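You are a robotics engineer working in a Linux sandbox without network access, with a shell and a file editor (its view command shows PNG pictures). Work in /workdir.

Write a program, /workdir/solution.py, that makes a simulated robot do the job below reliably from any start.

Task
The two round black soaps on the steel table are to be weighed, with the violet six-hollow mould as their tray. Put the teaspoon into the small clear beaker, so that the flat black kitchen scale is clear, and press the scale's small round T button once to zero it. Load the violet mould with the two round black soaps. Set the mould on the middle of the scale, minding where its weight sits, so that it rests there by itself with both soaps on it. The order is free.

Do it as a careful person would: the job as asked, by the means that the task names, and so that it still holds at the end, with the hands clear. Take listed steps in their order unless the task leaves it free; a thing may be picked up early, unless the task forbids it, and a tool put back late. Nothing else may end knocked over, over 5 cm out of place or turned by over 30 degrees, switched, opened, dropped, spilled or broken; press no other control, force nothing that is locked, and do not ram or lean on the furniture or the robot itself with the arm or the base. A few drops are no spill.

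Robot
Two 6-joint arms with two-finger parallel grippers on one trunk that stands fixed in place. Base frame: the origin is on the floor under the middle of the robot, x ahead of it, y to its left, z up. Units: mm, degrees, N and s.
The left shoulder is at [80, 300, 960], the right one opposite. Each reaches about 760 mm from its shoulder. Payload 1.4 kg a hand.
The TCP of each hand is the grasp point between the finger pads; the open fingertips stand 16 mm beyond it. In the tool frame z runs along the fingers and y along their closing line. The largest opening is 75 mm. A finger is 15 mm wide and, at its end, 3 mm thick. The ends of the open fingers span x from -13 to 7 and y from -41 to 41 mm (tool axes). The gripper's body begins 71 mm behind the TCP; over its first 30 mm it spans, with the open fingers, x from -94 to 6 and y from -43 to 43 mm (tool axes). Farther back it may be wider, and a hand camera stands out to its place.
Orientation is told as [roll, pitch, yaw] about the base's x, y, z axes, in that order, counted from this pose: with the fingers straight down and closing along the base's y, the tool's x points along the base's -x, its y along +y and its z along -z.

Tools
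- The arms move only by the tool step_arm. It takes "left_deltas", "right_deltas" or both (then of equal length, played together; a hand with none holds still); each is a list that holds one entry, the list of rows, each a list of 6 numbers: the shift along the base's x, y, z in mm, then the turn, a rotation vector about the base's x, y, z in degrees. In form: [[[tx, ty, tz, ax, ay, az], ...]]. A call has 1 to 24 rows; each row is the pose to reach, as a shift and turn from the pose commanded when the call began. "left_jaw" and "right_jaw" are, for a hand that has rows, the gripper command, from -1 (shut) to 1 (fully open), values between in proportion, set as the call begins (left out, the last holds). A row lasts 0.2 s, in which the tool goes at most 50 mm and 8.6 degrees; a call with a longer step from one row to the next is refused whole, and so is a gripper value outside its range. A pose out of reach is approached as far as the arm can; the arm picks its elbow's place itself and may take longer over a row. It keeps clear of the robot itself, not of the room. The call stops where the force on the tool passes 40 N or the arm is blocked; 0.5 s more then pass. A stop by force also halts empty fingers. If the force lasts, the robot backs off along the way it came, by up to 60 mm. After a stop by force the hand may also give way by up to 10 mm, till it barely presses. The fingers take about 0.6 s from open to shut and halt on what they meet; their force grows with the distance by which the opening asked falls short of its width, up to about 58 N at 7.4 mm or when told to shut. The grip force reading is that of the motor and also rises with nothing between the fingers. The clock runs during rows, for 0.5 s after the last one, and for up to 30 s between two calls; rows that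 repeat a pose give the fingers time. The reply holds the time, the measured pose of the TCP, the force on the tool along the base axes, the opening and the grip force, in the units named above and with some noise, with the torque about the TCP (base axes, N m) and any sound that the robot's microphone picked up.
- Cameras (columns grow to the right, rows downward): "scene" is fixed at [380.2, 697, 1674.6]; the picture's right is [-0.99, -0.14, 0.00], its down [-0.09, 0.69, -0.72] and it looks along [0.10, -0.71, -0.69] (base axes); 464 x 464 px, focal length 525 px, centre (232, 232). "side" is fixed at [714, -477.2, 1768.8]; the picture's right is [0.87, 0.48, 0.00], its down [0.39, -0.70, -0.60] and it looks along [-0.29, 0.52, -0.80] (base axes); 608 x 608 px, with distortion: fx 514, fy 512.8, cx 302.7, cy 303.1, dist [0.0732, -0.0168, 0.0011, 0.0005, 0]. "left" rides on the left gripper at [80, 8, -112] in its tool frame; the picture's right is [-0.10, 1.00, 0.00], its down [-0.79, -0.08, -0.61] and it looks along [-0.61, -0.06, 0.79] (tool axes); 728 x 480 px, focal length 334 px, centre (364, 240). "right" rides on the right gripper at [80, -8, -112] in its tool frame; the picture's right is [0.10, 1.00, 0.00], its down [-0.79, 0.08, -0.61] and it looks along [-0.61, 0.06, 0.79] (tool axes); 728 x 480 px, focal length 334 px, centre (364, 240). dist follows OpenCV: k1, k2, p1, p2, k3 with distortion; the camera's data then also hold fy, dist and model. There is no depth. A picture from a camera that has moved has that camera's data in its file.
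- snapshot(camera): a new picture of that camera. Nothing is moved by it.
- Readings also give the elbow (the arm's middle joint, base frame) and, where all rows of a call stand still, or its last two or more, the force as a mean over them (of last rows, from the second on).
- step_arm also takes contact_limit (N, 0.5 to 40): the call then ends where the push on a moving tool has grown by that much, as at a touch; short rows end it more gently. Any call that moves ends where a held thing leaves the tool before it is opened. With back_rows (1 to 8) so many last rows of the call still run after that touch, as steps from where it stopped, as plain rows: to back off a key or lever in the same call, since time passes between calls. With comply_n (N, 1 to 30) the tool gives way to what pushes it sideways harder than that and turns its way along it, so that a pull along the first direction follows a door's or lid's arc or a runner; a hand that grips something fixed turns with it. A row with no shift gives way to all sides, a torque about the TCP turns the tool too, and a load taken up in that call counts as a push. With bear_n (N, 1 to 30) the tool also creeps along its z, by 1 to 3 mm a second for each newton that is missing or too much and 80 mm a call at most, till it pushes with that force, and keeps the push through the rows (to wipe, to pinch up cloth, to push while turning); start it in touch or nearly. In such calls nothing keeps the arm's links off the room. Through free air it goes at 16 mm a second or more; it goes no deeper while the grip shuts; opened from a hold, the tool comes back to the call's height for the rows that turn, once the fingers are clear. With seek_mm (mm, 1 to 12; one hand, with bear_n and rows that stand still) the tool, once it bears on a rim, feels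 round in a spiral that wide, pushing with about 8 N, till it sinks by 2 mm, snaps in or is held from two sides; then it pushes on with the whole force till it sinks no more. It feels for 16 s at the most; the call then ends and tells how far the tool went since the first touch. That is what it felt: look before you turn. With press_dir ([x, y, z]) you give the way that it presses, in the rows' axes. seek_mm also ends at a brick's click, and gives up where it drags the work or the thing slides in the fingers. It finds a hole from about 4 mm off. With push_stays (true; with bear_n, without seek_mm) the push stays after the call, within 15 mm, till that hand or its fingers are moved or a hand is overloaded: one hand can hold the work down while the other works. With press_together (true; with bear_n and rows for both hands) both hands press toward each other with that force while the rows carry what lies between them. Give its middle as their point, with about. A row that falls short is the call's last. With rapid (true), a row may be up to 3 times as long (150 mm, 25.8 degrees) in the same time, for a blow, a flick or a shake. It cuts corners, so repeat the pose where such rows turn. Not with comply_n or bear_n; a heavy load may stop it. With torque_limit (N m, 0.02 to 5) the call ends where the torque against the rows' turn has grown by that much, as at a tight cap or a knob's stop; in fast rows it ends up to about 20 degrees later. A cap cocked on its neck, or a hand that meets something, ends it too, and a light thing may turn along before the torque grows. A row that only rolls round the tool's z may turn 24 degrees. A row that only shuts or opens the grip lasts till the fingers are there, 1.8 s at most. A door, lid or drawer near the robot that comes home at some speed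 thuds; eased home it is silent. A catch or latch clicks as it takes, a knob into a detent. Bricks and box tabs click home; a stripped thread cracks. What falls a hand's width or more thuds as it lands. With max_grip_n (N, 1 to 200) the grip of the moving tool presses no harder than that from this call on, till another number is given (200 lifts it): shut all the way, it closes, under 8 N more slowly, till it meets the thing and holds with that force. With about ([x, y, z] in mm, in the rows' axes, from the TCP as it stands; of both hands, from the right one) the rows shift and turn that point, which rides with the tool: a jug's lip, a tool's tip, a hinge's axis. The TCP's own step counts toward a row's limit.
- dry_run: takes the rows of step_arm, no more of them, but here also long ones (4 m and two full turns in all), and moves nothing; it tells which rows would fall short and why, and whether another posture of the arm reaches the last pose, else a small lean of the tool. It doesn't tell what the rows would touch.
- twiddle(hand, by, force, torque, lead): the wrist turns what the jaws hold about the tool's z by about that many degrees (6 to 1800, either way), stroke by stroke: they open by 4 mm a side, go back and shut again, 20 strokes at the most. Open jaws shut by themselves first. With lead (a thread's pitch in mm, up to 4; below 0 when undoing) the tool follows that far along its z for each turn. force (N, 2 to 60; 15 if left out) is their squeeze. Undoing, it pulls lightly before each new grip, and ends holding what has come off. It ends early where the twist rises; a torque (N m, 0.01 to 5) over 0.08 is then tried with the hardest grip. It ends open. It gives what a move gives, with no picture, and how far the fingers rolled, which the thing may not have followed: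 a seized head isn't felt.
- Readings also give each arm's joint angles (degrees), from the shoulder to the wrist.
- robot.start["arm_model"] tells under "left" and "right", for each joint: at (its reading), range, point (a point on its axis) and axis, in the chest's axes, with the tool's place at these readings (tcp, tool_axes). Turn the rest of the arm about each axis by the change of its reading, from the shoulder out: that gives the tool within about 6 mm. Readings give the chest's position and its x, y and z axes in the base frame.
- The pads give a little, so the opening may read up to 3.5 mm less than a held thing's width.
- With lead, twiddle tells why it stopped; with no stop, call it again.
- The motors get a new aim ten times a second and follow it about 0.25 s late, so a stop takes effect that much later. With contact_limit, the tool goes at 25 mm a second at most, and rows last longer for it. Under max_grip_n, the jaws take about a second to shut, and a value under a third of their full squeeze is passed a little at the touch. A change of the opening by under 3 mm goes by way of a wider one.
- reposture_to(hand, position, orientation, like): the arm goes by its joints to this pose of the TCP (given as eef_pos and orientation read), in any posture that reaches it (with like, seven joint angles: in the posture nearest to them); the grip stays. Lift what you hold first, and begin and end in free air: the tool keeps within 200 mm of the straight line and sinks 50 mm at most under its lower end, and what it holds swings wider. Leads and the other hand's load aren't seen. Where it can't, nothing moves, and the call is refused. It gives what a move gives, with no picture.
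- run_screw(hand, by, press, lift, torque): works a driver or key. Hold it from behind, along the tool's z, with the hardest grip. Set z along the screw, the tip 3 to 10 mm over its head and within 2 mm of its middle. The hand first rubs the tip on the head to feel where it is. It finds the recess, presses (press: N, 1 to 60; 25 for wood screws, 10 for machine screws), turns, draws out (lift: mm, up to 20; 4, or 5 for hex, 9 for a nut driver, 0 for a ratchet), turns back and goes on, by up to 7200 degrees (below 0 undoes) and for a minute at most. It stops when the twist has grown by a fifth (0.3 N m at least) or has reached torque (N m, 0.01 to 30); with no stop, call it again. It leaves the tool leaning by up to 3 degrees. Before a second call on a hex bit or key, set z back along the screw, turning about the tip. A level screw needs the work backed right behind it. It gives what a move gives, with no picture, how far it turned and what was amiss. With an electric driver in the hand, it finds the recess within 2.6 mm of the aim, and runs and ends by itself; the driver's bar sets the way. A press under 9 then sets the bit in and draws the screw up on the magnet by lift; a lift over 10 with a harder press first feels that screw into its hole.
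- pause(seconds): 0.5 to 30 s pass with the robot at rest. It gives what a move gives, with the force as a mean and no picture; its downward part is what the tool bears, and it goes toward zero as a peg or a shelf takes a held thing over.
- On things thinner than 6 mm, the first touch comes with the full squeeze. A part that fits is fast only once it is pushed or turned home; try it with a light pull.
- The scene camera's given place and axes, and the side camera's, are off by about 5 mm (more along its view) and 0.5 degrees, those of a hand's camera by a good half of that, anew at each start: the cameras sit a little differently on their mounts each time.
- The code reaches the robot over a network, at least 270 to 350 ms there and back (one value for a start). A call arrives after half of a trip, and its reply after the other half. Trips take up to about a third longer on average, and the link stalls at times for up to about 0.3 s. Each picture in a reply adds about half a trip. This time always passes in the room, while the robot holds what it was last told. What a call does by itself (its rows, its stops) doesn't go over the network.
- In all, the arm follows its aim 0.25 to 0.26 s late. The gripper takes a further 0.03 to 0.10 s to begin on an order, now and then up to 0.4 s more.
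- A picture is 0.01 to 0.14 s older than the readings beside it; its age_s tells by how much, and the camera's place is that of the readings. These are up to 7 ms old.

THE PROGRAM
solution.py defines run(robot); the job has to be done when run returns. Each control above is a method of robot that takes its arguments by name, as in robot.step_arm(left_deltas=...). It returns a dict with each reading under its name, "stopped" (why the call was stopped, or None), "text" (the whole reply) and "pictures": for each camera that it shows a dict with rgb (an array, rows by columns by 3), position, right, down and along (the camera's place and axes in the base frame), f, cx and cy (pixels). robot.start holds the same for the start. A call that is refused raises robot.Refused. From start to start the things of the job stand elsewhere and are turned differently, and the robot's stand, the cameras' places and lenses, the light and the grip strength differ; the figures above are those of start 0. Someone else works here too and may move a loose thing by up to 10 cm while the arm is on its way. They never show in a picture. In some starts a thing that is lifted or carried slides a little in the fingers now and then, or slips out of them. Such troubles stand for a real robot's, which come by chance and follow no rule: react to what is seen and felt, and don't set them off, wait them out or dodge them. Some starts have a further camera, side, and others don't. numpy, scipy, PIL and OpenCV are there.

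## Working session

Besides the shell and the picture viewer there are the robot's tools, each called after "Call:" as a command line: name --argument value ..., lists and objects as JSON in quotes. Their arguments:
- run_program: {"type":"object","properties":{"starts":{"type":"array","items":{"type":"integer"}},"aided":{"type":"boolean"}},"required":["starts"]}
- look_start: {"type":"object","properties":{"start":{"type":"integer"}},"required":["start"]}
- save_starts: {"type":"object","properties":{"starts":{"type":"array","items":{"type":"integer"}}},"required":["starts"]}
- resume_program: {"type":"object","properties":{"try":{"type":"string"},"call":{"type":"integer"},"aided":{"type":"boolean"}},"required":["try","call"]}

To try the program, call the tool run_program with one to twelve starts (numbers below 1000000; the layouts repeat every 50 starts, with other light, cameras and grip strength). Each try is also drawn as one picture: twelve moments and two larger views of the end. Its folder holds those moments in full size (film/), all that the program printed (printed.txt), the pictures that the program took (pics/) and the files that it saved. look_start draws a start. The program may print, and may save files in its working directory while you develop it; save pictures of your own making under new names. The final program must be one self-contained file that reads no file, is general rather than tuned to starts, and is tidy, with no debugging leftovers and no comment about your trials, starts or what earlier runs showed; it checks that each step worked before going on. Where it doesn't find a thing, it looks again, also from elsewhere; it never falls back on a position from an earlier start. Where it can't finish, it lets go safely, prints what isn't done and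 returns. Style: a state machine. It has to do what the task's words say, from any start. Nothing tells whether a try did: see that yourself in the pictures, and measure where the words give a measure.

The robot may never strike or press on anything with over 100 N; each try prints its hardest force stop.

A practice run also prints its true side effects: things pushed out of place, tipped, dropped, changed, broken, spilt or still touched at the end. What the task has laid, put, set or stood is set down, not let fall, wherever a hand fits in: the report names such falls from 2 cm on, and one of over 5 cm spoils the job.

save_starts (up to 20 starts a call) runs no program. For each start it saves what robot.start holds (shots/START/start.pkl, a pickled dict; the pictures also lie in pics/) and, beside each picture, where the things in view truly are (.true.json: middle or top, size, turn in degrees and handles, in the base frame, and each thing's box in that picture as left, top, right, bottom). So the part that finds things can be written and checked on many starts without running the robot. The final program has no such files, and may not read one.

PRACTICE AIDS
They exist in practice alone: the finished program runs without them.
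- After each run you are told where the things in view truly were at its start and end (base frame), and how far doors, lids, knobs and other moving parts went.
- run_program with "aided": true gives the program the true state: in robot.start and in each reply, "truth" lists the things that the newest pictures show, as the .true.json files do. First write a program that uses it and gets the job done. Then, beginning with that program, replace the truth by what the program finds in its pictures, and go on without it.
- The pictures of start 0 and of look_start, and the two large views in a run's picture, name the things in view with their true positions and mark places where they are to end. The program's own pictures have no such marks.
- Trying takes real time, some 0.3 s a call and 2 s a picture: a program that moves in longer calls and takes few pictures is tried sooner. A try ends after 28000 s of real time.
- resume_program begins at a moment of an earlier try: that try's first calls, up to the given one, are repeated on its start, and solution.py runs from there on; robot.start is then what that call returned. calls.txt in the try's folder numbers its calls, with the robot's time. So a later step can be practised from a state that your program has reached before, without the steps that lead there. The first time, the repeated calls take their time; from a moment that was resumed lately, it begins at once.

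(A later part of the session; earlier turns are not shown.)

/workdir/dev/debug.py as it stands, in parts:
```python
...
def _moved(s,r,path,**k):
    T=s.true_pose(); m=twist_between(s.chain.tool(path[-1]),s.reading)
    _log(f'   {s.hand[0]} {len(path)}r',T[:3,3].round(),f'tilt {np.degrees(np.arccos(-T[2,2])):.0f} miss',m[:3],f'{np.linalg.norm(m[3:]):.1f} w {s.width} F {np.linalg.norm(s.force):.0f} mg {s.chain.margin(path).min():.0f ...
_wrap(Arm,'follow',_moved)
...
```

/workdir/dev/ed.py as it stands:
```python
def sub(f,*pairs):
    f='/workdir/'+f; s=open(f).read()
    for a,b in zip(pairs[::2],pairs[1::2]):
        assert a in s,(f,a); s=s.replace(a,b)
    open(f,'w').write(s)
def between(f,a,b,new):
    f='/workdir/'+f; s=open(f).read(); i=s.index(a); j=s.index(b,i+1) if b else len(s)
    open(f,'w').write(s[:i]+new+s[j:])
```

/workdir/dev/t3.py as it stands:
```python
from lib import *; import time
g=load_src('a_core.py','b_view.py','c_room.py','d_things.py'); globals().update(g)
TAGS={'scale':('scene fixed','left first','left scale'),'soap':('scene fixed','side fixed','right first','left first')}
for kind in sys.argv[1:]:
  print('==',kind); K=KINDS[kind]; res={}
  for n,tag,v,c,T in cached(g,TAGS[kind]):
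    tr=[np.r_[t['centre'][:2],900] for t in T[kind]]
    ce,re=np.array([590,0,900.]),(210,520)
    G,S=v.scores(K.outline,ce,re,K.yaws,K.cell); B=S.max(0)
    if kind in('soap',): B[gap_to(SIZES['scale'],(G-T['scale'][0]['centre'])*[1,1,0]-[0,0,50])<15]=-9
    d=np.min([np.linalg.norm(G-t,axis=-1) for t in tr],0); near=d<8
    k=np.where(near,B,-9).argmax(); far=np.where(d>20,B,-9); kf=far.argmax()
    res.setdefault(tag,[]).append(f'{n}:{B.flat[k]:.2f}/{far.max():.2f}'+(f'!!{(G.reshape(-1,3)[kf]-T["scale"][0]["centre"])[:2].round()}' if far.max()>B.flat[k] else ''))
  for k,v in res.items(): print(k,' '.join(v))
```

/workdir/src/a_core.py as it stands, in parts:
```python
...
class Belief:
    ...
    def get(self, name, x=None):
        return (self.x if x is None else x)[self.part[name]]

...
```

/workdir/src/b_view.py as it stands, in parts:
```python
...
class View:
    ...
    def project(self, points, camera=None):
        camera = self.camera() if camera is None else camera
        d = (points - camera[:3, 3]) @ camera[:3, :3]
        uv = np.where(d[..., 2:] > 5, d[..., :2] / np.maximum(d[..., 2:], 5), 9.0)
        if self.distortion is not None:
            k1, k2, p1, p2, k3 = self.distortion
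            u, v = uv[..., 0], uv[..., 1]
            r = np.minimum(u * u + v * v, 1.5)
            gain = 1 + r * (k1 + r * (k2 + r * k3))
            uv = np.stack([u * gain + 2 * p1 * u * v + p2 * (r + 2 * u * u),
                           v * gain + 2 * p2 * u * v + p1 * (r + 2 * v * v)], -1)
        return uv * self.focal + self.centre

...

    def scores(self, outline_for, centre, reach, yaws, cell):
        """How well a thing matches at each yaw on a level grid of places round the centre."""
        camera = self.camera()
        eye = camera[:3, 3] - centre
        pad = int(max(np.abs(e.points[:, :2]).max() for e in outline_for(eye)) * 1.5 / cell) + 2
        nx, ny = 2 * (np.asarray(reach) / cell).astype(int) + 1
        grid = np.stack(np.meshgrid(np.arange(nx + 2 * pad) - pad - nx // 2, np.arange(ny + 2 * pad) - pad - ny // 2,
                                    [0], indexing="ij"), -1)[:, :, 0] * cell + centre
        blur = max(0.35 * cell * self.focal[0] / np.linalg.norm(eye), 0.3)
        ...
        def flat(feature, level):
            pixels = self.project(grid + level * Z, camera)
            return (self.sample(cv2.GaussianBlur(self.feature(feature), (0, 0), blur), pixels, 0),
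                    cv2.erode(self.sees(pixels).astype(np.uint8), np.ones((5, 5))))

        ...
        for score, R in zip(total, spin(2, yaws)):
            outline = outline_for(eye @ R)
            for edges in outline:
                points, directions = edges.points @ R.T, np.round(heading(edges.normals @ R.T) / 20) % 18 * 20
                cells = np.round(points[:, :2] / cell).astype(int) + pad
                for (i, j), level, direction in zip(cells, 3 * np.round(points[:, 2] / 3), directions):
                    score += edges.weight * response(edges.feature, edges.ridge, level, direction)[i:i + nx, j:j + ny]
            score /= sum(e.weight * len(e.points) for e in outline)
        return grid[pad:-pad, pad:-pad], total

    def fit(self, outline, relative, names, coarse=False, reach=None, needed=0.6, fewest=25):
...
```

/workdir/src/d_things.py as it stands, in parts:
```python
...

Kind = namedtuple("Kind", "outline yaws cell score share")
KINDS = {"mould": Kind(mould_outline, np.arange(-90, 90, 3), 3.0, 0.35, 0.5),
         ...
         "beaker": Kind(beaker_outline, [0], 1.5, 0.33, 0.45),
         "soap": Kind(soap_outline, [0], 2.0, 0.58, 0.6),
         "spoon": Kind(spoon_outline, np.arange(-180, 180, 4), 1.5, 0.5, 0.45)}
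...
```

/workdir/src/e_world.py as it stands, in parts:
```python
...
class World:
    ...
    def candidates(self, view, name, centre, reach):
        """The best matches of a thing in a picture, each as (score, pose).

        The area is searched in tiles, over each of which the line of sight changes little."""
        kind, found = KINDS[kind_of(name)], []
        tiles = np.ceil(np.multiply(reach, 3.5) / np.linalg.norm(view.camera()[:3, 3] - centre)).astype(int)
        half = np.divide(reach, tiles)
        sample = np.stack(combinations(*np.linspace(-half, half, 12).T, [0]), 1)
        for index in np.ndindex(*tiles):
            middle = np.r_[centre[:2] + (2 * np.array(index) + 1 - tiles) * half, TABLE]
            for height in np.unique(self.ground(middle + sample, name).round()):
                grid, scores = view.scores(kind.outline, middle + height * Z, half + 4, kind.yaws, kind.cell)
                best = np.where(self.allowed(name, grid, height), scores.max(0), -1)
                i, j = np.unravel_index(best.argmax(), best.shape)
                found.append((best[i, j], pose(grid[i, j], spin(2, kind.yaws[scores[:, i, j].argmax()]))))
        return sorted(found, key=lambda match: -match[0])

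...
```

View /workdir/dev/m.png

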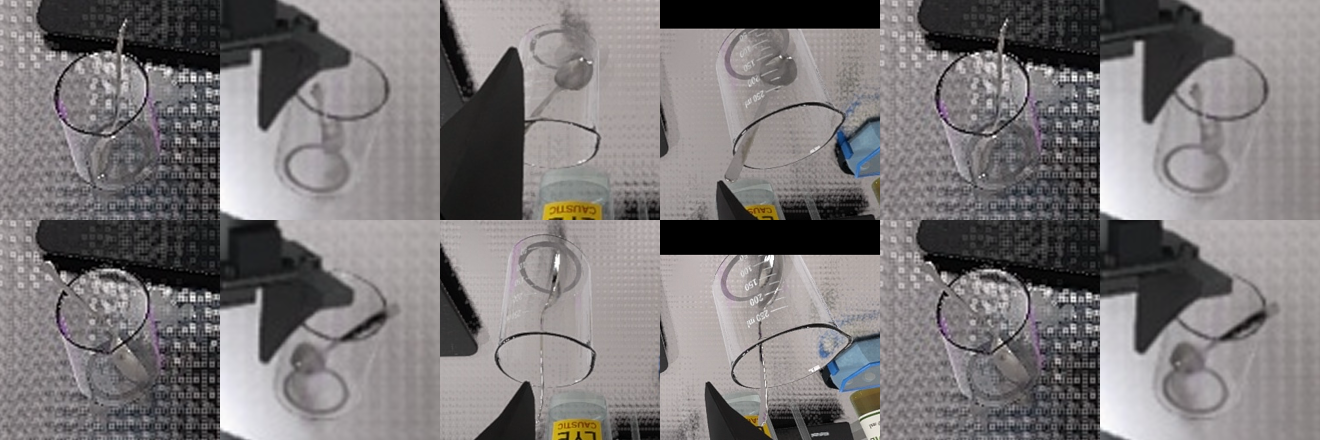

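```bash
cd /workdir/dev; python3 - <<'E'
from ed import *
sub('src/b_view.py','''                "green"''','''                "orange": lambda: (r - b - 0.25 * r - 12) / 25,
                "green"''',
'''        return grid[pad:-pad, pad:-pad], total
''','''        if mark:
            feature, height, radius = mark
            disc = cv2.getStructuringElement(cv2.MORPH_ELLIPSE, (2 * int(radius / cell) + 1,) * 2)
            total *= 0.5 + 0.5 * np.clip(cv2.dilate(np.multiply(*flat(feature, height)), disc), 0, 1)[pad:-pad, pad:-pad]
        return grid[pad:-pad, pad:-pad], total
''',"def scores(self, outline_for, centre, reach, yaws, cell):","def scores(self, kind, centre, reach):",
'''        camera = self.camera()
        eye = camera[:3, 3] - centre
''','''        outline_for, yaws, cell, mark = kind.outline, kind.yaws, kind.cell, kind.mark
        camera = self.camera()
        eye = camera[:3, 3] - centre
''')
sub('src/e_world.py',"view.scores(kind.outline, middle + height * Z, half + 4, kind.yaws, kind.cell)","view.scores(kind, middle + height * Z, half + 4)")
sub('src/d_things.py','"outline yaws cell score share")','"outline yaws cell score share mark", defaults=[None])','2.0, 0.58, 0.6)','2.0, 0.55, 0.6, ("orange", 21, 22))')
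sub('dev/debug.py',"""'T' if k.get('touching') else '')""","""'T' if k.get('touching') else '',*([np.round(x,1) for x in(path[-1]-s.q,s.trim,s.lag)] if abs(m[:3]).max()>9 else []))""")
E
sed -i 's/v.scores(K.outline,ce,re,K.yaws,K.cell)/v.scores(K,ce,re)/; s/^    if kind in(.soap.,).*$//' t3.py; python3 t3.py soap; ./mk.sh dev/debug.py
```

```text
== soap
scene fixed 1:0.65/0.45 11:0.59/0.35 14:0.72/0.42 18:0.64/0.48 21:0.65/0.47 23:0.69/0.35 26:0.76/0.52 29:0.74/0.51 35:0.77/0.46 4:0.71/0.53 44:0.29/0.28 8:0.74/0.33
side fixed 1:0.69/0.35 11:0.72/0.50 14:0.70/0.43 18:0.72/0.39 21:0.81/0.52 23:0.52/0.31 26:0.69/0.47 29:0.77/0.38 35:0.75/0.49 4:0.71/0.41 44:0.59/0.33 8:0.75/0.50
left first 1:0.69/0.48 11:0.68/0.49 14:0.66/0.47 18:0.53/0.46 21:0.57/0.45 23:0.60/0.44 26:0.52/0.39 29:0.23/0.27!![ 74. -50.] 35:0.66/0.47 4:0.57/0.43 44:0.62/0.45 8:0.31/0.25
right first 1:0.50/0.43 11:0.46/0.39 14:0.48/0.42 18:0.47/0.38 21:0.48/0.38 23:0.43/0.42 26:0.34/0.41!![  -8. -420.] 29:0.49/0.37 35:0.48/0.41 4:0.44/0.37 44:0.49/0.42 8:0.42/0.36
```

Call:
run_program --starts '[4,9]' --aided true

```text
start 4: the program ran to its end; ended at 349 s after 182 calls; force stops 0; side effects: none; picture: runs/016_start4/film.png
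truly, at the start (base frame, mm): teaspoon middle [612.0, 74.0, 925.0], turned 12.0 degrees; lab beaker middle [515.0, 307.0, 947.0], turned -51.0 degrees; kitchen scale tare button middle [484.0, 45.0, 919.0], slid to -0.0 (shut 0.0, open 2.0); round charcoal soap middle [480.0, -330.0, 912.0], turned -90.0 degrees; left violet soap mould middle [520.0, -130.0, 915.0], turned 0.0 degrees; round charcoal soap middle [600.0, -330.0, 912.0], turned -90.0 degrees; kitchen scale pan top [588.0, 100.0, 918.0], turned -90.0 degrees; kitchen scale middle [570.0, 100.0, 909.0], turned -90.0 degrees
truly, at the end (base frame, mm): teaspoon middle [614.0, 72.0, 925.0], turned 10.0 degrees; lab beaker middle [515.0, 307.0, 947.0], turned -51.0 degrees; kitchen scale tare button middle [484.0, 45.0, 919.0], slid to -0.0 (shut 0.0, open 2.0); round charcoal soap middle [480.0, -330.0, 912.0], turned -90.0 degrees; left violet soap mould middle [520.0, -130.0, 915.0], turned 0.0 degrees; round charcoal soap middle [600.0, -330.0, 912.0], turned -90.0 degrees; kitchen scale pan top [588.0, 100.0, 918.0], turned -90.0 degrees; kitchen scale middle [570.0, 100.0, 909.0], turned -90.0 degrees; jug of lye solution middle [840.0, 300.0, 972.0], turned 110.0 degrees
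truly, parts that move: kitchen scale tare button slides from 0 (shut) to 2 (open) mm: -0 at the start, -0 to -0 on the way, -0 at the end; blender's run key slides from 0 (shut) to 2 (open) mm: -0 at the start, -0 to -0 on the way, -0 at the end
insert_spoon: the beaker is not where it was
insert_spoon: the beaker is not where it was
insert_spoon: the beaker is not where it was
insert_spoon: the beaker is not where it was
clear_scale: row 1 steps farther than a row can; nothing moved
clear_scale: row 1 steps farther than a row can; nothing moved
clear_scale: row 1 steps farther than a row can; nothing moved
clear_scale: row 1 steps farther than a row can; nothing moved
not done

start 9: the program ran to its end; ended at 199 s after 121 calls; force stops 0; side effects: teaspoon is still touched; picture: runs/016_start9/film.png
truly, at the start (base frame, mm): teaspoon middle [502.0, 131.0, 925.0], turned -158.0 degrees; lab beaker middle [584.0, 333.0, 947.0], turned -51.0 degrees; kitchen scale tare button middle [434.0, 45.0, 919.0], slid to -0.0 (shut 0.0, open 2.0); round charcoal soap middle [430.0, -330.0, 912.0], turned -90.0 degrees; left violet soap mould middle [470.0, -130.0, 915.0], turned 0.0 degrees; round charcoal soap middle [550.0, -330.0, 912.0], turned -90.0 degrees; kitchen scale pan top [538.0, 100.0, 918.0], turned -90.0 degrees; kitchen scale middle [520.0, 100.0, 909.0], turned -90.0 degrees; splash goggles middle [716.0, 491.0, 919.0], turned -87.0 degrees
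truly, at the end (base frame, mm): teaspoon middle [505.0, 126.0, 942.0], turned 179.0 degrees; lab beaker middle [584.0, 333.0, 947.0], turned -51.0 degrees; kitchen scale tare button middle [434.0, 45.0, 919.0], slid to -0.0 (shut 0.0, open 2.0); round charcoal soap middle [430.0, -330.0, 912.0], turned -90.0 degrees; left violet soap mould middle [470.0, -130.0, 915.0], turned 0.0 degrees; round charcoal soap middle [550.0, -330.0, 912.0], turned -90.0 degrees; kitchen scale pan top [538.0, 100.0, 918.0], turned -90.0 degrees; kitchen scale middle [520.0, 100.0, 909.0], turned -90.0 degrees; jug of lye solution middle [790.0, 300.0, 972.0], turned 110.0 degrees; splash goggles middle [716.0, 491.0, 919.0], turned -87.0 degrees
truly, parts that move: kitchen scale tare button slides from 0 (shut) to 2 (open) mm: -0 at the start, -0 to -0 on the way, -0 at the end; induction plate heat dial turns from 210 (shut) to 0 (open) degrees: 210 at the start, 210 to 210 on the way, 210 at the end
clear_scale: the spoon is not held well (0.9 mm)
clear_scale: the spoon is not where it was
insert_spoon: the beaker is not where it was
clear_scale: the spoon is not held well (0.3 mm)
clear_scale: the spoon is not held well (1.6 mm)
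recover: the spoon is not held well (1.6 mm)
recover: the spoon is not held well (1.7 mm)
recover: the spoon is not held well (1.7 mm)
recover: the spoon is not held well (1.7 mm)
not done
```

```bash
cd /workdir; ls; ls dev src; wc -l src/*.py; cat src/a_core.py
```

```text
dev
log.txt
pics
runs
shots
solution.py
src
start0
dev:
cache.py
calib.pkl
cam.py
debug.py
e1.py
e2.py
e3.py
e4.py
e5.py
ed.py
exp_head.py
f1.py
f2.py
f3.py
f4.py
f5.py
fit0.py
kin.py
lg.sh
lib.py
lib0.py
m.png
m2.png
mk.sh
mont.py
summ.py
t.py
t2.py
t3.py
zoom.py

src:
a_core.py
b_view.py
c_room.py
d_things.py
e_world.py
f_plans.py
g_job.py
  324 src/a_core.py
  288 src/b_view.py
  123 src/c_room.py
   76 src/d_things.py
  131 src/e_world.py
  143 src/f_plans.py
  368 src/g_job.py
 1453 total
"""Weigh two soaps in their mould: clear the scale, zero it, load the mould and set it on the pan.

Units are mm, degrees and N. Poses are 4 x 4 matrices in the base frame.
"""
from collections import Counter, namedtuple
from functools import lru_cache

import cv2
import numpy as np
from scipy.ndimage import map_coordinates

HANDS = ("left", "right")
X, Y, Z = np.eye(3)
NO_LOAD = (0.0, np.zeros(3))


class Setback(Exception):
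    """A step did not work out. Names the things whose places are in doubt since."""

    def __init__(self, why, *doubted):
        super().__init__(why)
        self.doubted = doubted


# ---------------------------------------------------------------- geometry

def unit(v):
    return v / (np.linalg.norm(v, axis=-1, keepdims=True) + 1e-12)


def wrap(angle, period=360.0):
    return (angle + period / 2) % period - period / 2


def heading(v):
    return np.degrees(np.arctan2(v[..., 1], v[..., 0]))


def spin(axis, angle):
    """Rotations about the base axis 0, 1 or 2; the angle may be an array."""
    a = np.radians(np.asarray(angle, float))
    i, j = (axis + 1) % 3, (axis + 2) % 3
    R = np.zeros(a.shape + (3, 3))
    R[..., axis, axis] = 1
    R[..., i, i] = R[..., j, j] = np.cos(a)
    R[..., j, i] = np.sin(a)
    R[..., i, j] = -np.sin(a)
    return R


def turn(vector):
    return cv2.Rodrigues(np.radians(np.asarray(vector, float)))[0]


def turn_vector(R):
    w = np.array([R[2, 1] - R[1, 2], R[0, 2] - R[2, 0], R[1, 0] - R[0, 1]]) / 2
    return unit(w) * np.degrees(np.arctan2(np.linalg.norm(w), (np.trace(R) - 1) / 2))


def pose(p=(0, 0, 0), R=np.eye(3)):
    p, R = np.asarray(p, float), np.asarray(R, float)
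    T = np.zeros(np.broadcast_shapes(p.shape[:-1], R.shape[:-2]) + (4, 4))
    T[..., :3, :3], T[..., :3, 3], T[..., 3, 3] = R, p, 1
    return T


def inverse(T):
    return np.linalg.inv(T)


def apply(T, points):
    return np.asarray(points, float) @ np.swapaxes(T[..., :3, :3], -1, -2) + (
        T[..., None, :3, 3] if np.ndim(points) > 1 else T[..., :3, 3])


def shifted(T, shift):
    return pose(T[..., :3, 3] + shift, T[..., :3, :3])


def nudged(T, twist):
    """T shifted and turned (about its own origin) along the base axes."""
    return pose(T[..., :3, 3] + twist[:3], turn(twist[3:]) @ T[..., :3, :3])


def twist_between(A, B):
    return np.r_[B[:3, 3] - A[:3, 3], turn_vector(B[:3, :3] @ A[:3, :3].T)]


def pinch(point, R, inner):
    """The pose with the turn R that brings one of its own points to the given point."""
    return pose(point - (R @ np.asarray(inner, float)[..., None])[..., 0], R)


def hand_turn(azimuth, tilt, roll=0.0):
    """Fingers leaning by tilt from straight down toward azimuth, rolled about their length."""
    return spin(2, azimuth) @ spin(1, 180 - np.asarray(tilt, float)) @ spin(2, roll)


# ---------------------------------------------------------------- the arm's kinematics

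class Chain:
    """Closed-form kinematics: base yaw, three pitch joints, side swing and roll."""

    def __init__(self, start, hand):
        model = start["arm_model"][hand]
        used = [i for i, axis in enumerate(model["axis"]) if np.any(axis)]
        points = np.array(model["point"])[used] + start["chest position"]
        axes = unit(np.array(model["axis"])[used])
        tool = pose(np.add(model["tcp"], start["chest position"]), np.array(model["tool_axes"]).T)
        wrist = points[5] + axes[5] * ((points[4] - points[5]) @ axes[5])
        self.base = np.r_[points[0, :2], points[1, 2]]
        self.offset = np.linalg.norm(points[1, :2] - points[0, :2])
        self.links = np.linalg.norm(np.diff([points[1], points[2], points[3], wrist], axis=0), axis=1)
        self.wrist = apply(inverse(tool), wrist) * [1, 0, 1]
        q = self.joints(tool)
        self.limits = np.array(model["range"])[used] + (q - np.array(model["at"])[used])[:, None]
        spans = np.diff(self.limits[4:]) / 2
        self.limits[0], self.limits[2, 0], self.limits[4:] = (-120, 120), 4, np.hstack([-spans, spans])

    def skeleton(self, q):
        """Shoulder, elbow, wrist pitch joint and wrist centre."""
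        pitch = np.radians(np.cumsum(q[..., 1:4], axis=-1))
        zero = np.zeros(q.shape[:-1] + (1,))
        out = self.offset + np.concatenate([zero, np.cumsum(self.links * np.sin(pitch), -1)], -1)
        up = np.concatenate([zero, np.cumsum(self.links * np.cos(pitch), -1)], -1)
        yaw = np.radians(q[..., :1])
        return self.base + np.stack([out * np.cos(yaw), out * np.sin(yaw), up], -1)

    def tool(self, q):
        R = spin(2, q[..., 0]) @ spin(1, q[..., 1:4].sum(-1)) @ spin(0, q[..., 4]) @ spin(2, q[..., 5])
        return pose(self.skeleton(q)[..., 3, :] - R @ self.wrist, R)

    def joints(self, T):
        w = apply(T, self.wrist) - self.base
        yaw = heading(w)
        M = spin(2, -yaw) @ T[..., :3, :3]
        pitch = np.arctan2(M[..., 0, 2], M[..., 2, 2])
        pitch = np.where(pitch < -1, pitch + 2 * np.pi, pitch)
        a, b, c = self.links
        out = np.hypot(w[..., 0], w[..., 1]) - self.offset - c * np.sin(pitch)
        up = w[..., 2] - c * np.cos(pitch)
        bend = (out ** 2 + up ** 2 - a * a - b * b) / (2 * a * b)
        elbow = np.arccos(np.clip(bend, -1, 1))
        shoulder = np.arctan2(out, up) - np.arctan2(b * np.sin(elbow), a + b * np.cos(elbow))
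        side = -np.arcsin(np.clip(M[..., 1, 2], -1, 1))
        roll = np.arctan2(M[..., 1, 0], M[..., 1, 1])
        elbow_or_gap = np.where(bend > 1, 1 - bend, elbow)
        return np.stack([yaw, *np.degrees([shoulder, elbow_or_gap, pitch - shoulder - elbow, side, roll])], -1)

    def margin(self, q):
        """Degrees left to the nearest joint limit; a nearly straight elbow counts as near."""
        room = np.minimum(q - self.limits[:, 0], self.limits[:, 1] - q)
        return (room * [1, 1, 0.4, 1, 1, 1]).min(-1)


# ---------------------------------------------------------------- what is believed about the world

class Belief:
    """A Kalman filter over the errors of arms and cameras and the poses of the things."""

    def __init__(self):
        self.x, self.P, self.part = np.zeros(0), np.zeros((0, 0)), {}

    def set(self, name, mean, sigma):
        if name not in self.part:
            self.part[name] = np.arange(len(self.x), len(self.x) + len(sigma))
            self.x = np.pad(self.x, (0, len(sigma)))
            self.P = np.pad(self.P, (0, len(sigma)))
        i = self.part[name]
        self.x[i] = mean
        self.P[i, :] = self.P[:, i] = 0
        self.P[i, i] = np.square(sigma)

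    def get(self, name, x=None):
        return (self.x if x is None else x)[self.part[name]]

    def fade(self, name, keep, sigma):
        i = self.part[name]
        self.x[i] *= keep
        self.P[i, :] *= keep
        self.P[:, i] *= keep
        self.P[i, i] += (1 - keep ** 2) * np.square(sigma)

    def loosen(self, name, sigma):
        self.P[self.part[name], self.part[name]] += np.square(sigma)

    def slope(self, function, names):
        """Jacobian of a pose-valued function of the state, as twists."""
        H, T = np.zeros((6, len(self.x))), function(self.x)
        for i in np.concatenate([self.part[name] for name in names]):
            x = self.x.copy()
            x[i] += 0.01
            H[:, i] = twist_between(T, function(x)) / 0.01
        return H

    def update(self, H, spread, twist, information):
        gain = self.P @ H.T @ inverse(spread)
        self.x = self.x + gain @ twist
        self.P = self.P - gain @ (spread - inverse(information + inverse(spread))) @ gain.T
        self.P = (self.P + self.P.T) / 2


class Arm:
    """One arm: where its hand truly is, and moves that make up for the friction of its joints."""

    FRICTION = np.array([0.18, 0.55, 0.42, 0.36, 0.28, 0.26])
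    STIFFNESS = np.array([80.0, 80, 80, 10, 10, 10])
    MOST_TRIM = np.array([2.0, 2, 2, 4, 4, 4])
    PLAY = [0.6, 0.6, 0.6, 0.1, 0.1, 0.12]
    SAG = [0.7, 0.7, 1.6, 1.0]

    def __init__(self, robot, belief, hand):
        self.robot, self.belief, self.hand = robot, belief, hand
        self.chain = Chain(robot.start, hand)
        self.read(robot.start)
        self.aim = self.q
        self.lag, self.trim, self.bias = np.zeros((3, 6))
        self.load, self.held, self.parked = NO_LOAD, None, False
        belief.set(hand + " joints", 0, [1.0, 1.0, 1.0, 2.0, 2.2, 2.8])
        belief.set(hand + " base", 0, [4, 4, 3, 0.3, 0.3, 0.1])
        belief.set(hand + " sag", self.SAG, [0.6, 1.0, 1.0, 1.0])
        belief.set(hand + " tool", 0, [1.5, 1.5, 1.5])
        belief.set(hand + " play", 0, self.PLAY)
        belief.set(hand + " mount", 0, [3, 3, 3, 0.25, 0.25, 0.25])
        self.errors = [hand + part for part in (" joints", " base", " sag", " tool", " play")]

    def read(self, reply):
        roll, pitch, yaw = reply[self.hand + "_orientation"]
        self.reading = pose(reply[self.hand + "_eef_pos"],
                            spin(2, yaw) @ spin(1, pitch) @ spin(0, roll) @ spin(1, 180))
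        self.q = self.chain.joints(self.reading)
        self.width = reply[self.hand + "_gripper_width"]
        self.force = np.array(reply[self.hand + "_force"])

    def true_pose(self, q=None, x=None):
        q = self.q if q is None else q
        joints, base, sag, tool, play = (self.belief.get(name, x) for name in self.errors)
        arms = apply(self.chain.tool(q), [-43, 0, -110])[..., None, :] - self.chain.skeleton(q)
        plane = spin(2, q[..., 0])
        swing_axis = (plane @ spin(1, q[..., 1:4].sum(-1)))[..., 0]
        bend = np.zeros(q.shape)
        bend[..., 1:4] = (arms[..., :3, :] * plane[..., None, :, 0]).sum(-1) / [1000, 1000, 200] * sag[:3]
        bend[..., 4] = (np.cross(arms[..., 3, :], -Z) * swing_axis).sum(-1) / 200 * sag[3]
        T = shifted(self.chain.tool(q + joints + bend), -self.chain.base)
        return nudged(pose(self.chain.base + base[:3], turn(base[3:])) @ T @ pose(tool), play)

    def joints_for(self, target, rounds=3):
        """The joint readings at which the hand truly is at the target."""
        q = self.chain.joints(target)
        for _ in range(rounds):
            q = self.chain.joints(target @ inverse(self.true_pose(q)) @ self.chain.tool(q))
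        return q

    def margin(self, targets):
        return self.chain.margin(self.joints_for(targets, 1))

    def step(self, rows, **options):
        if "jaw" in options:
            options[self.hand + "_jaw"] = float(np.clip(options.pop("jaw") / 37.5 - 1, -1, 1))
        before, self.parked = self.reading, False
        self.reply = self.robot.step_arm(**{self.hand + "_deltas": [np.round(rows, 3).tolist()]}, **options)
        self.read(self.reply)
        way = twist_between(before, self.reading)
        keep = np.exp(-(np.linalg.norm(way[:3]) + 4 * np.linalg.norm(way[3:])) / 150)
        self.belief.fade(self.hand + " play", keep, self.PLAY)
        return self.reply["stopped"]

    def droop(self, q):
        """How far the load in the hand bends each joint."""
        weight, centre = self.load
        steps = np.vstack([np.zeros(6), np.eye(6) * 0.01])
        heights = apply(self.chain.tool(q + steps), centre)[:, 2]
        return weight * np.degrees(np.degrees((heights[1:] - heights[0]) / 10)) / self.STIFFNESS

    def follow(self, path, touching=False, **options):
        """Play joint readings, one a row. Tells why the arm was stopped, if it was.

        Each joint is sent ahead by its friction and its droop. In free air, what
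        still remains is added to the trim and so made up for from then on."""
        for first in range(0, len(path), 23):
            last, lag, rows = self.q, self.lag, []
            begin = self.chain.tool(self.aim)
            for q in path[first:first + 23]:
                share = np.clip((q - last) / 0.08, -1, 1)
                lag = lag + np.abs(share) ** 2 * (np.sign(share) * self.FRICTION - lag)
                self.trim = self.bias + (self.trim - self.bias) * np.exp(-np.abs(q - last).max() / 30)
                self.aim = q + lag + self.droop(q) + self.trim
                rows.append(twist_between(begin, self.chain.tool(self.aim)))
                last = q
            stopped = self.step(rows + rows[-1:], **options)
            if stopped:
                self.aim, self.lag = self.q, np.zeros(6)
                return stopped
            lag = last + lag - self.q
            self.lag = np.clip(lag, -self.FRICTION, self.FRICTION)
            if not touching:
                self.trim = np.clip(self.trim + 0.8 * (lag - self.lag), -self.MOST_TRIM, self.MOST_TRIM)
                self.bias = self.bias + 0.2 * (self.trim - self.bias)
        return None

    def line_to(self, target, speed):
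        """Joint readings along the straight way to a true pose, at so many mm a row."""
        begin, end = self.reading, self.chain.tool(self.joints_for(target))
        way = twist_between(begin, end)
        count = int(max(np.linalg.norm(way[:3]), 5.5 * np.linalg.norm(way[3:])) / speed) + 1
        return self.chain.joints(np.array([nudged(begin, way * k / count) for k in range(1, count + 1)]))

    def go(self, path, **options):
        stopped = self.follow(path, **options)
        if stopped:
            raise Setback(f"the {self.hand} arm was stopped: {stopped}")

    def move(self, target, speed, **options):
        self.go(self.line_to(target, speed), **options)

    def settle(self, target, speed=20.0, within=1.2):
        for _ in range(4):
            self.move(target, speed)
            miss = twist_between(self.true_pose(), target)
            if np.linalg.norm(miss[:3]) < within and np.linalg.norm(miss[3:]) < 1.2:
                break

    def set_jaw(self, width, **options):
        self.step([np.zeros(6)] * 5, jaw=width, **options)
```

```bash
cd /workdir; cat src/g_job.py
```

```text
# ---------------------------------------------------------------- moving, looking, taking and setting down

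class Worker:
    """The skills that the job is made of."""

    def __init__(self, robot):
        self.world = World(robot)
        self.arms = list(self.world.arms.values())

    def other(self, arm):
        return self.arms[1 - self.arms.index(arm)]

    def balls(self, arm, width=0.0):
        balls = whole_hand(max(arm.width, width))
        return np.vstack([balls, moved_balls(arm.held.frame, body_balls(arm.held.name))]) if arm.held else balls

    def travel(self, arm, goal, **jaw):
        path, gap = route(arm, goal, self.world.room(), self.balls(arm, *jaw.values()), 25 if arm.held else 38)
        arm.go(path, **jaw)
        self.check_hold(arm)

    def park(self, arm):
        if not arm.parked:
            side = np.sign(arm.chain.base[1])
            self.travel(arm, pose([290, 340 * side, TABLE + 160], hand_turn(10 * side, 12)), jaw=75)
            arm.parked = True

    def turn_to(self, arm, point, swing=0.0, distance=260.0, busy=None):
        self.travel(arm, viewpoint(arm, point, self.world.room(), whole_hand(75), swing, distance, busy), jaw=75)

    def calibrate(self, arm):
        """Learn from a picture of the mould where this hand truly is."""
        world = self.world
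        for swing in (0, 25, -25):
            self.park(self.other(arm))
            mould = world.place("mould")[:3, 3]
            self.turn_to(arm, mould + [0, 0.2 * (arm.chain.base[1] - mould[1]), 20], swing, 300)
            view = world.picture(arm.hand)
            if world.spot("mould") and world.track(view, "mould", coarse=True):
                return
        raise Setback(f"the {arm.hand} hand does not see the mould")

    def lookouts(self, name):
        """Where to look for a thing: where it was, where the fixed cameras suggest, then all over the table."""
        world, places = self.world, []
        if name in world.belief.part or name == "spoon":
            last = world.place(name if name in world.belief.part else "scale")[:3, 3]
            yield from ((last, 0), (last, -25 * np.sign(last[1])))
        for view in world.overview(fresh=name in world.belief.part):
            places += world.candidates(view, name, *WORK_AREA)[:1]
        yield from ((T[:3, 3], 0) for _, T in sorted(places, key=lambda match: -match[0]))
        yield from ((np.array([x, y, TABLE]), 0) for y in (380, 220, 60, -100, -260, -420) for x in (480, 640))

    def find(self, name):
        """Look at a thing from close by."""
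        world = self.world
        for point, swing in self.lookouts(name):
            arm = min(self.arms, key=lambda arm: np.linalg.norm(point - arm.chain.base))
            self.park(self.other(arm))
            self.turn_to(arm, point + SIZES[kind_of(name)][3] / 2 * Z, swing, 290)
            view, seen = world.look(arm.hand)
            if name in seen or world.search(view, name, point, (170, 170)):
                return view
        raise Setback(f"the {name} is not to be seen")

    def refresh(self, *names):
        """Make sure that these things are still where they were."""
        seen = set().union(*(self.world.check(view) for view in self.world.overview()))
        for name in names:
            if name not in seen:
                self.find(name)

    def confirm(self, arm, name):
        if name not in self.world.look(arm.hand)[1]:
            raise Setback(f"the {name} is not where it was", name)

    def check_hold(self, arm):
        if arm.held:
            name = arm.held.name
            narrowest, widest = HANDLING[kind_of(name)].widths
            if not narrowest <= arm.width <= widest:
                raise Setback(f"the {name} is not held well ({arm.width:.1f} mm)", name)

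    def take(self, arm, name, grip, hold=None):
        """Come over a thing, make sure of its place, go down and shut the fingers."""
        world, how = self.world, HANDLING[kind_of(name)]
        self.travel(arm, shifted(world.place(name) @ grip, HOVER), jaw=how.opening)
        self.confirm(arm, name)
        arm.settle(shifted(world.place(name) @ grip, how.near * Z), within=2.5)
        self.confirm(arm, name)
        goal = world.place(name) @ grip
        arm.settle(shifted(goal, how.near * Z))
        if name == "spoon":
            for depth in (2, 6):
                arm.move(shifted(goal, -depth * Z), 5, touching=True)
        else:
            arm.move(goal, 8)
            arm.move(goal, 8, touching=True)
        miss = twist_between(arm.true_pose(), goal)
        if abs(miss[2]) > 6:
            raise Setback(f"the fingers do not get down round the {name}", name)
        arm.set_jaw(0, max_grip_n=how.squeeze)
        hold = grip if hold is None else hold
        hold = nudged(hold, np.r_[0, 0, -miss[2] * (name != "spoon"), 0, 0, 0])
        arm.held = Hold(name, inverse(hold), goal @ inverse(hold))
        world.known.discard(name)
        self.check_hold(arm)
        arm.load = (how.weight, arm.held.frame[:3, 3])

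    def carry(self, arm, goal, clearance):
        """Bring the held thing over the goal, level and no higher than it has to be."""
        begin, end, room = arm.true_pose(), goal @ inverse(arm.held.frame), self.world.room()
        begin = pose(begin[:3, 3], (arm.held.origin @ inverse(arm.held.frame))[:3, :3])
        way = twist_between(begin, end) * [1, 1, 0, 1, 1, 1]
        line = np.array([nudged(begin, way * share) for share in np.linspace(0, 1, 25)])
        for lift in max(end[2, 3] - begin[2, 3], 0) + np.arange(1, 140, 4):
            if room.gap(shifted(line, (lift + 2) * Z), self.balls(arm)).min() > 0:
                break
        for T, speed in ((line[0], 8), (line[-1], 14)):
            arm.move(shifted(T, (lift + clearance) * Z), speed)
            self.check_hold(arm)

    def set_down(self, arm, goal):
        """Lower the held thing till it stands at the goal, let go and lift the hand off."""
        name, target = arm.held.name, goal @ inverse(arm.held.frame)
        arm.settle(shifted(target, 10 * Z), 8, within=1.5)
        self.check_hold(arm)
        arm.move(shifted(target, -1 * Z), 4, touching=True)
        arm.load = NO_LOAD
        arm.move(shifted(target, -2 * Z), 4, touching=True)
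        self.let_go(arm, HANDLING[kind_of(name)].opening)
        self.world.put(name, goal)
        arm.move(shifted(target, HOVER), 15)

    def let_go(self, arm, opening):
        arm.held, arm.load = None, NO_LOAD
        arm.set_jaw(opening)


# ---------------------------------------------------------------- the job

class Job(Worker):
    """The state machine. A state does one step, checks it and gives the next state."""

    def __init__(self, robot):
        super().__init__(robot)
        self.surveyed = self.zeroed = False
        self.shifts, self.setback = 0, None

    def rise(self):
        for arm in self.arms:
            arm.move(pose(arm.reading[:3, 3] * [1, 1, 0] + (TABLE + 125) * Z, hand_turn(0, 12)), 30)
        return self.survey

    def survey(self):
        world = self.world
        for arm in self.arms:
            self.park(arm)
        if not world.spot("mould"):
            self.find("mould")
        for arm, names in zip(self.arms, (("scale", "beaker", "spoon"), SOAPS)):
            self.calibrate(arm)
            for name in names:
                self.find(name)
        self.surveyed = True
        return self.choose

    def loose_soaps(self):
        world = self.world
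        return [name for name in SOAPS if world.over("mould", world.place(name)[:3, 3]) > -25]

    def off_middle(self):
        world = self.world
        return np.linalg.norm(apply(inverse(world.place("scale")), world.place("mould")[:3, 3])[:2] - PAN[:2])

    def choose(self):
        if not self.surveyed:
            return self.survey
        if not self.world.spoon_in_beaker:
            return self.make_room
        if not self.zeroed:
            return self.zero_scale
        if self.loose_soaps():
            return self.load_soap
        return self.set_mould if self.off_middle() > 12 else self.inspect

    def make_room(self):
        """A beaker that stands where the mould will overhang the scale is set a little aside."""
        world = self.world
        goal, crowding = plan_mould(world, beaker_stays=False)[2:]
        if crowding < 8 or self.shifts:
            return self.clear_scale
        goal = shifted(world.place("beaker"), world.place("scale")[:3, 1] * min(crowding + 4, 38))
        arm, grip = plan_beaker(world, goal)
        self.park(self.other(arm))
        self.take(arm, "beaker", grip)
        self.shifts += 1
        self.carry(arm, goal, 10)
        self.set_down(arm, goal)
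        self.find("beaker")
        return self.clear_scale

    def clear_scale(self):
        """Take the spoon, and either turn it on the scale for a better grip or bring it to the beaker."""
        world = self.world
        arm, grip, hold, spot = plan_spoon(world)
        self.park(self.other(arm))
        self.take(arm, "spoon", grip, hold)
        arm.move(shifted(arm.true_pose(), 25 * Z), 10)
        self.check_hold(arm)
        if spot is None:
            return self.insert_spoon
        self.travel(arm, shifted(spot @ hold, 25 * Z))
        world.look(arm.hand)
        self.set_down(arm, spot)
        return self.clear_scale

    def insert_spoon(self):
        world = self.world
        arm = next(arm for arm in self.arms if arm.held)
        watcher, hold = self.other(arm), inverse(arm.held.frame)
        costs = insertion_costs(world, arm, hold[None])[0]
        if not np.isfinite(costs.min()):
            raise Setback("the beaker is out of reach with this grip")
        k = costs.argmin()

        def poses():
            return [T[k] @ hold for T in spoon_drops(world.place("beaker")[:3, 3])[:2]]

        self.travel(arm, poses()[0])
        busy = np.vstack([moved_balls(T, hand_balls(26)) for T in poses()])
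        self.turn_to(watcher, world.place("beaker")[:3, 3] + 70 * Z, 0, 300, busy)
        view, seen = world.look(watcher.hand)
        if "beaker" not in seen:
            if not world.search(view, "beaker", world.place("beaker")[:3, 3], (130, 130)):
                raise Setback("the beaker is not where it was", "beaker")
            self.park(watcher)
            return self.insert_spoon
        above, inside = poses()
        arm.settle(above, 10, within=2.0)
        self.check_hold(arm)
        world.look(arm.hand)
        arm.move(inside, 12)
        arm.move(inside, 12, touching=True)
        self.check_hold(arm)
        world.look(watcher.hand)
        self.let_go(arm, 32)
        world.spoon_in_beaker = True
        arm.move(shifted(inside, 25 * Z - 55 * inside[:3, 2]), 12)
        self.park(arm)
        world.look(watcher.hand)
        self.find("beaker")
        return self.choose

    def zero_scale(self):
        world = self.world
        self.refresh("scale", "beaker")
        arm, touch = plan_button(world)
        self.park(self.other(arm))
        self.travel(arm, shifted(world.place("scale") @ touch, HOVER), jaw=40)
        self.confirm(arm, "scale")
        arm.settle(shifted(world.place("scale") @ touch, 20 * Z), within=2.5)
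        self.confirm(arm, "scale")
        arm.set_jaw(0, max_grip_n=15)
        touch = world.place("scale") @ touch
        for depth in (11, 18):
            arm.settle(shifted(touch, 8 * Z))
            stroke = [8 - (8 + depth) * share for share in (0.3, 0.65, 1, 1, 1, 0.5, 0, -0.6)]
            arm.follow(arm.joints_for(shifted(touch, np.array(stroke)[:, None] * Z)), touching=True)
            self.zeroed = "click" in arm.reply["text"]
            if self.zeroed:
                break
        arm.move(shifted(touch, HOVER), 20)
        world.belief.loosen("scale", [2, 2, 0, 1])
        if not self.zeroed:
            raise Setback("the T button did not click", "scale")
        return self.choose

    def load_soap(self):
        world = self.world
        self.refresh("mould", *SOAPS)
        loose = self.loose_soaps()
        if not loose:
            return self.choose
        name = max(loose, key=lambda name: world.place(name)[0, 3])
        spots = apply(facing_robot(world.place("mould")), SOAP_SPOTS)
        others = np.array([world.place(other)[:3, 3] for other in SOAPS])
        if len(loose) == 1:
            others = others[[other != name for other in SOAPS]]
        spot = max(spots, key=lambda spot: np.linalg.norm(apply(world.place("mould"), spot) - others, axis=1).min())
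        arm, grip, goal = plan_soap(world, name, apply(world.place("mould"), spot))
        on_mould = inverse(world.place("mould")) @ goal
        self.park(self.other(arm))
        self.take(arm, name, grip)
        self.carry(arm, goal, 13)
        self.confirm(arm, "mould")
        self.set_down(arm, world.place("mould") @ on_mould)
        world.belief.loosen("mould", [1.5, 1.5, 0, 1])
        self.confirm(arm, name)
        return self.choose

    def set_mould(self):
        world = self.world
        self.refresh(*THINGS[:-1])
        if self.loose_soaps():
            return self.choose
        arm, grip, goal, _ = plan_mould(world)
        on_scale = inverse(world.place("scale")) @ goal
        self.park(self.other(arm))
        self.take(arm, "mould", grip)
        riders = {name: inverse(arm.held.origin) @ world.place(name) for name in SOAPS}
        world.known -= set(SOAPS)
        weights = [HANDLING["mould"].weight] + [HANDLING["soap"].weight] * 2
        middle = np.average([10 * Z] + [T[:3, 3] + 12 * Z for T in riders.values()], 0, weights)
        arm.load = (sum(weights), apply(arm.held.frame, middle))
        self.carry(arm, goal, 20)
        self.refresh()
        goal = world.place("scale") @ on_scale
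        self.set_down(arm, goal)
        for name, T in riders.items():
            world.put(name, goal @ T)
        return self.inspect

    def inspect(self):
        world = self.world
        world.belief.loosen("scale", [2, 2, 0, 1])
        for name in ("mould", "scale", *SOAPS, "beaker"):
            self.find(name)
        for arm in self.arms:
            self.park(arm)
        step = self.choose()
        return None if step == self.inspect else step

    def recover(self):
        """Put back what is held, draw the hands back and look again at what is in doubt."""
        doubted = list(getattr(self.setback, "doubted", ()))
        for arm in self.arms:
            if arm.held:
                name, origin = arm.held.name, arm.held.origin
                doubted.append(name)
                if arm.width > 1.2:
                    self.travel(arm, shifted(origin @ inverse(arm.held.frame), 15 * Z))
                    self.set_down(arm, origin)
                else:
                    self.let_go(arm, 30)
                    self.world.put(name, origin)
            if arm.true_pose()[2, 3] < TABLE + 90:
                arm.move(shifted(arm.true_pose(), HOVER), 15)
        for name in dict.fromkeys(doubted):
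            self.find(name)
        return self.choose

    def run(self):
        state, tries = self.rise, Counter()
        while state and tries[state.__name__] < 8:
            tries[state.__name__] += state != self.choose
            try:
                state = state()
            except (Setback, self.world.robot.Refused) as setback:
                print(f"{state.__name__}: {setback}")
                state, self.setback = self.recover, setback
        print("done" if state is None else "not done")


def run(robot):
    Job(robot).run()
```

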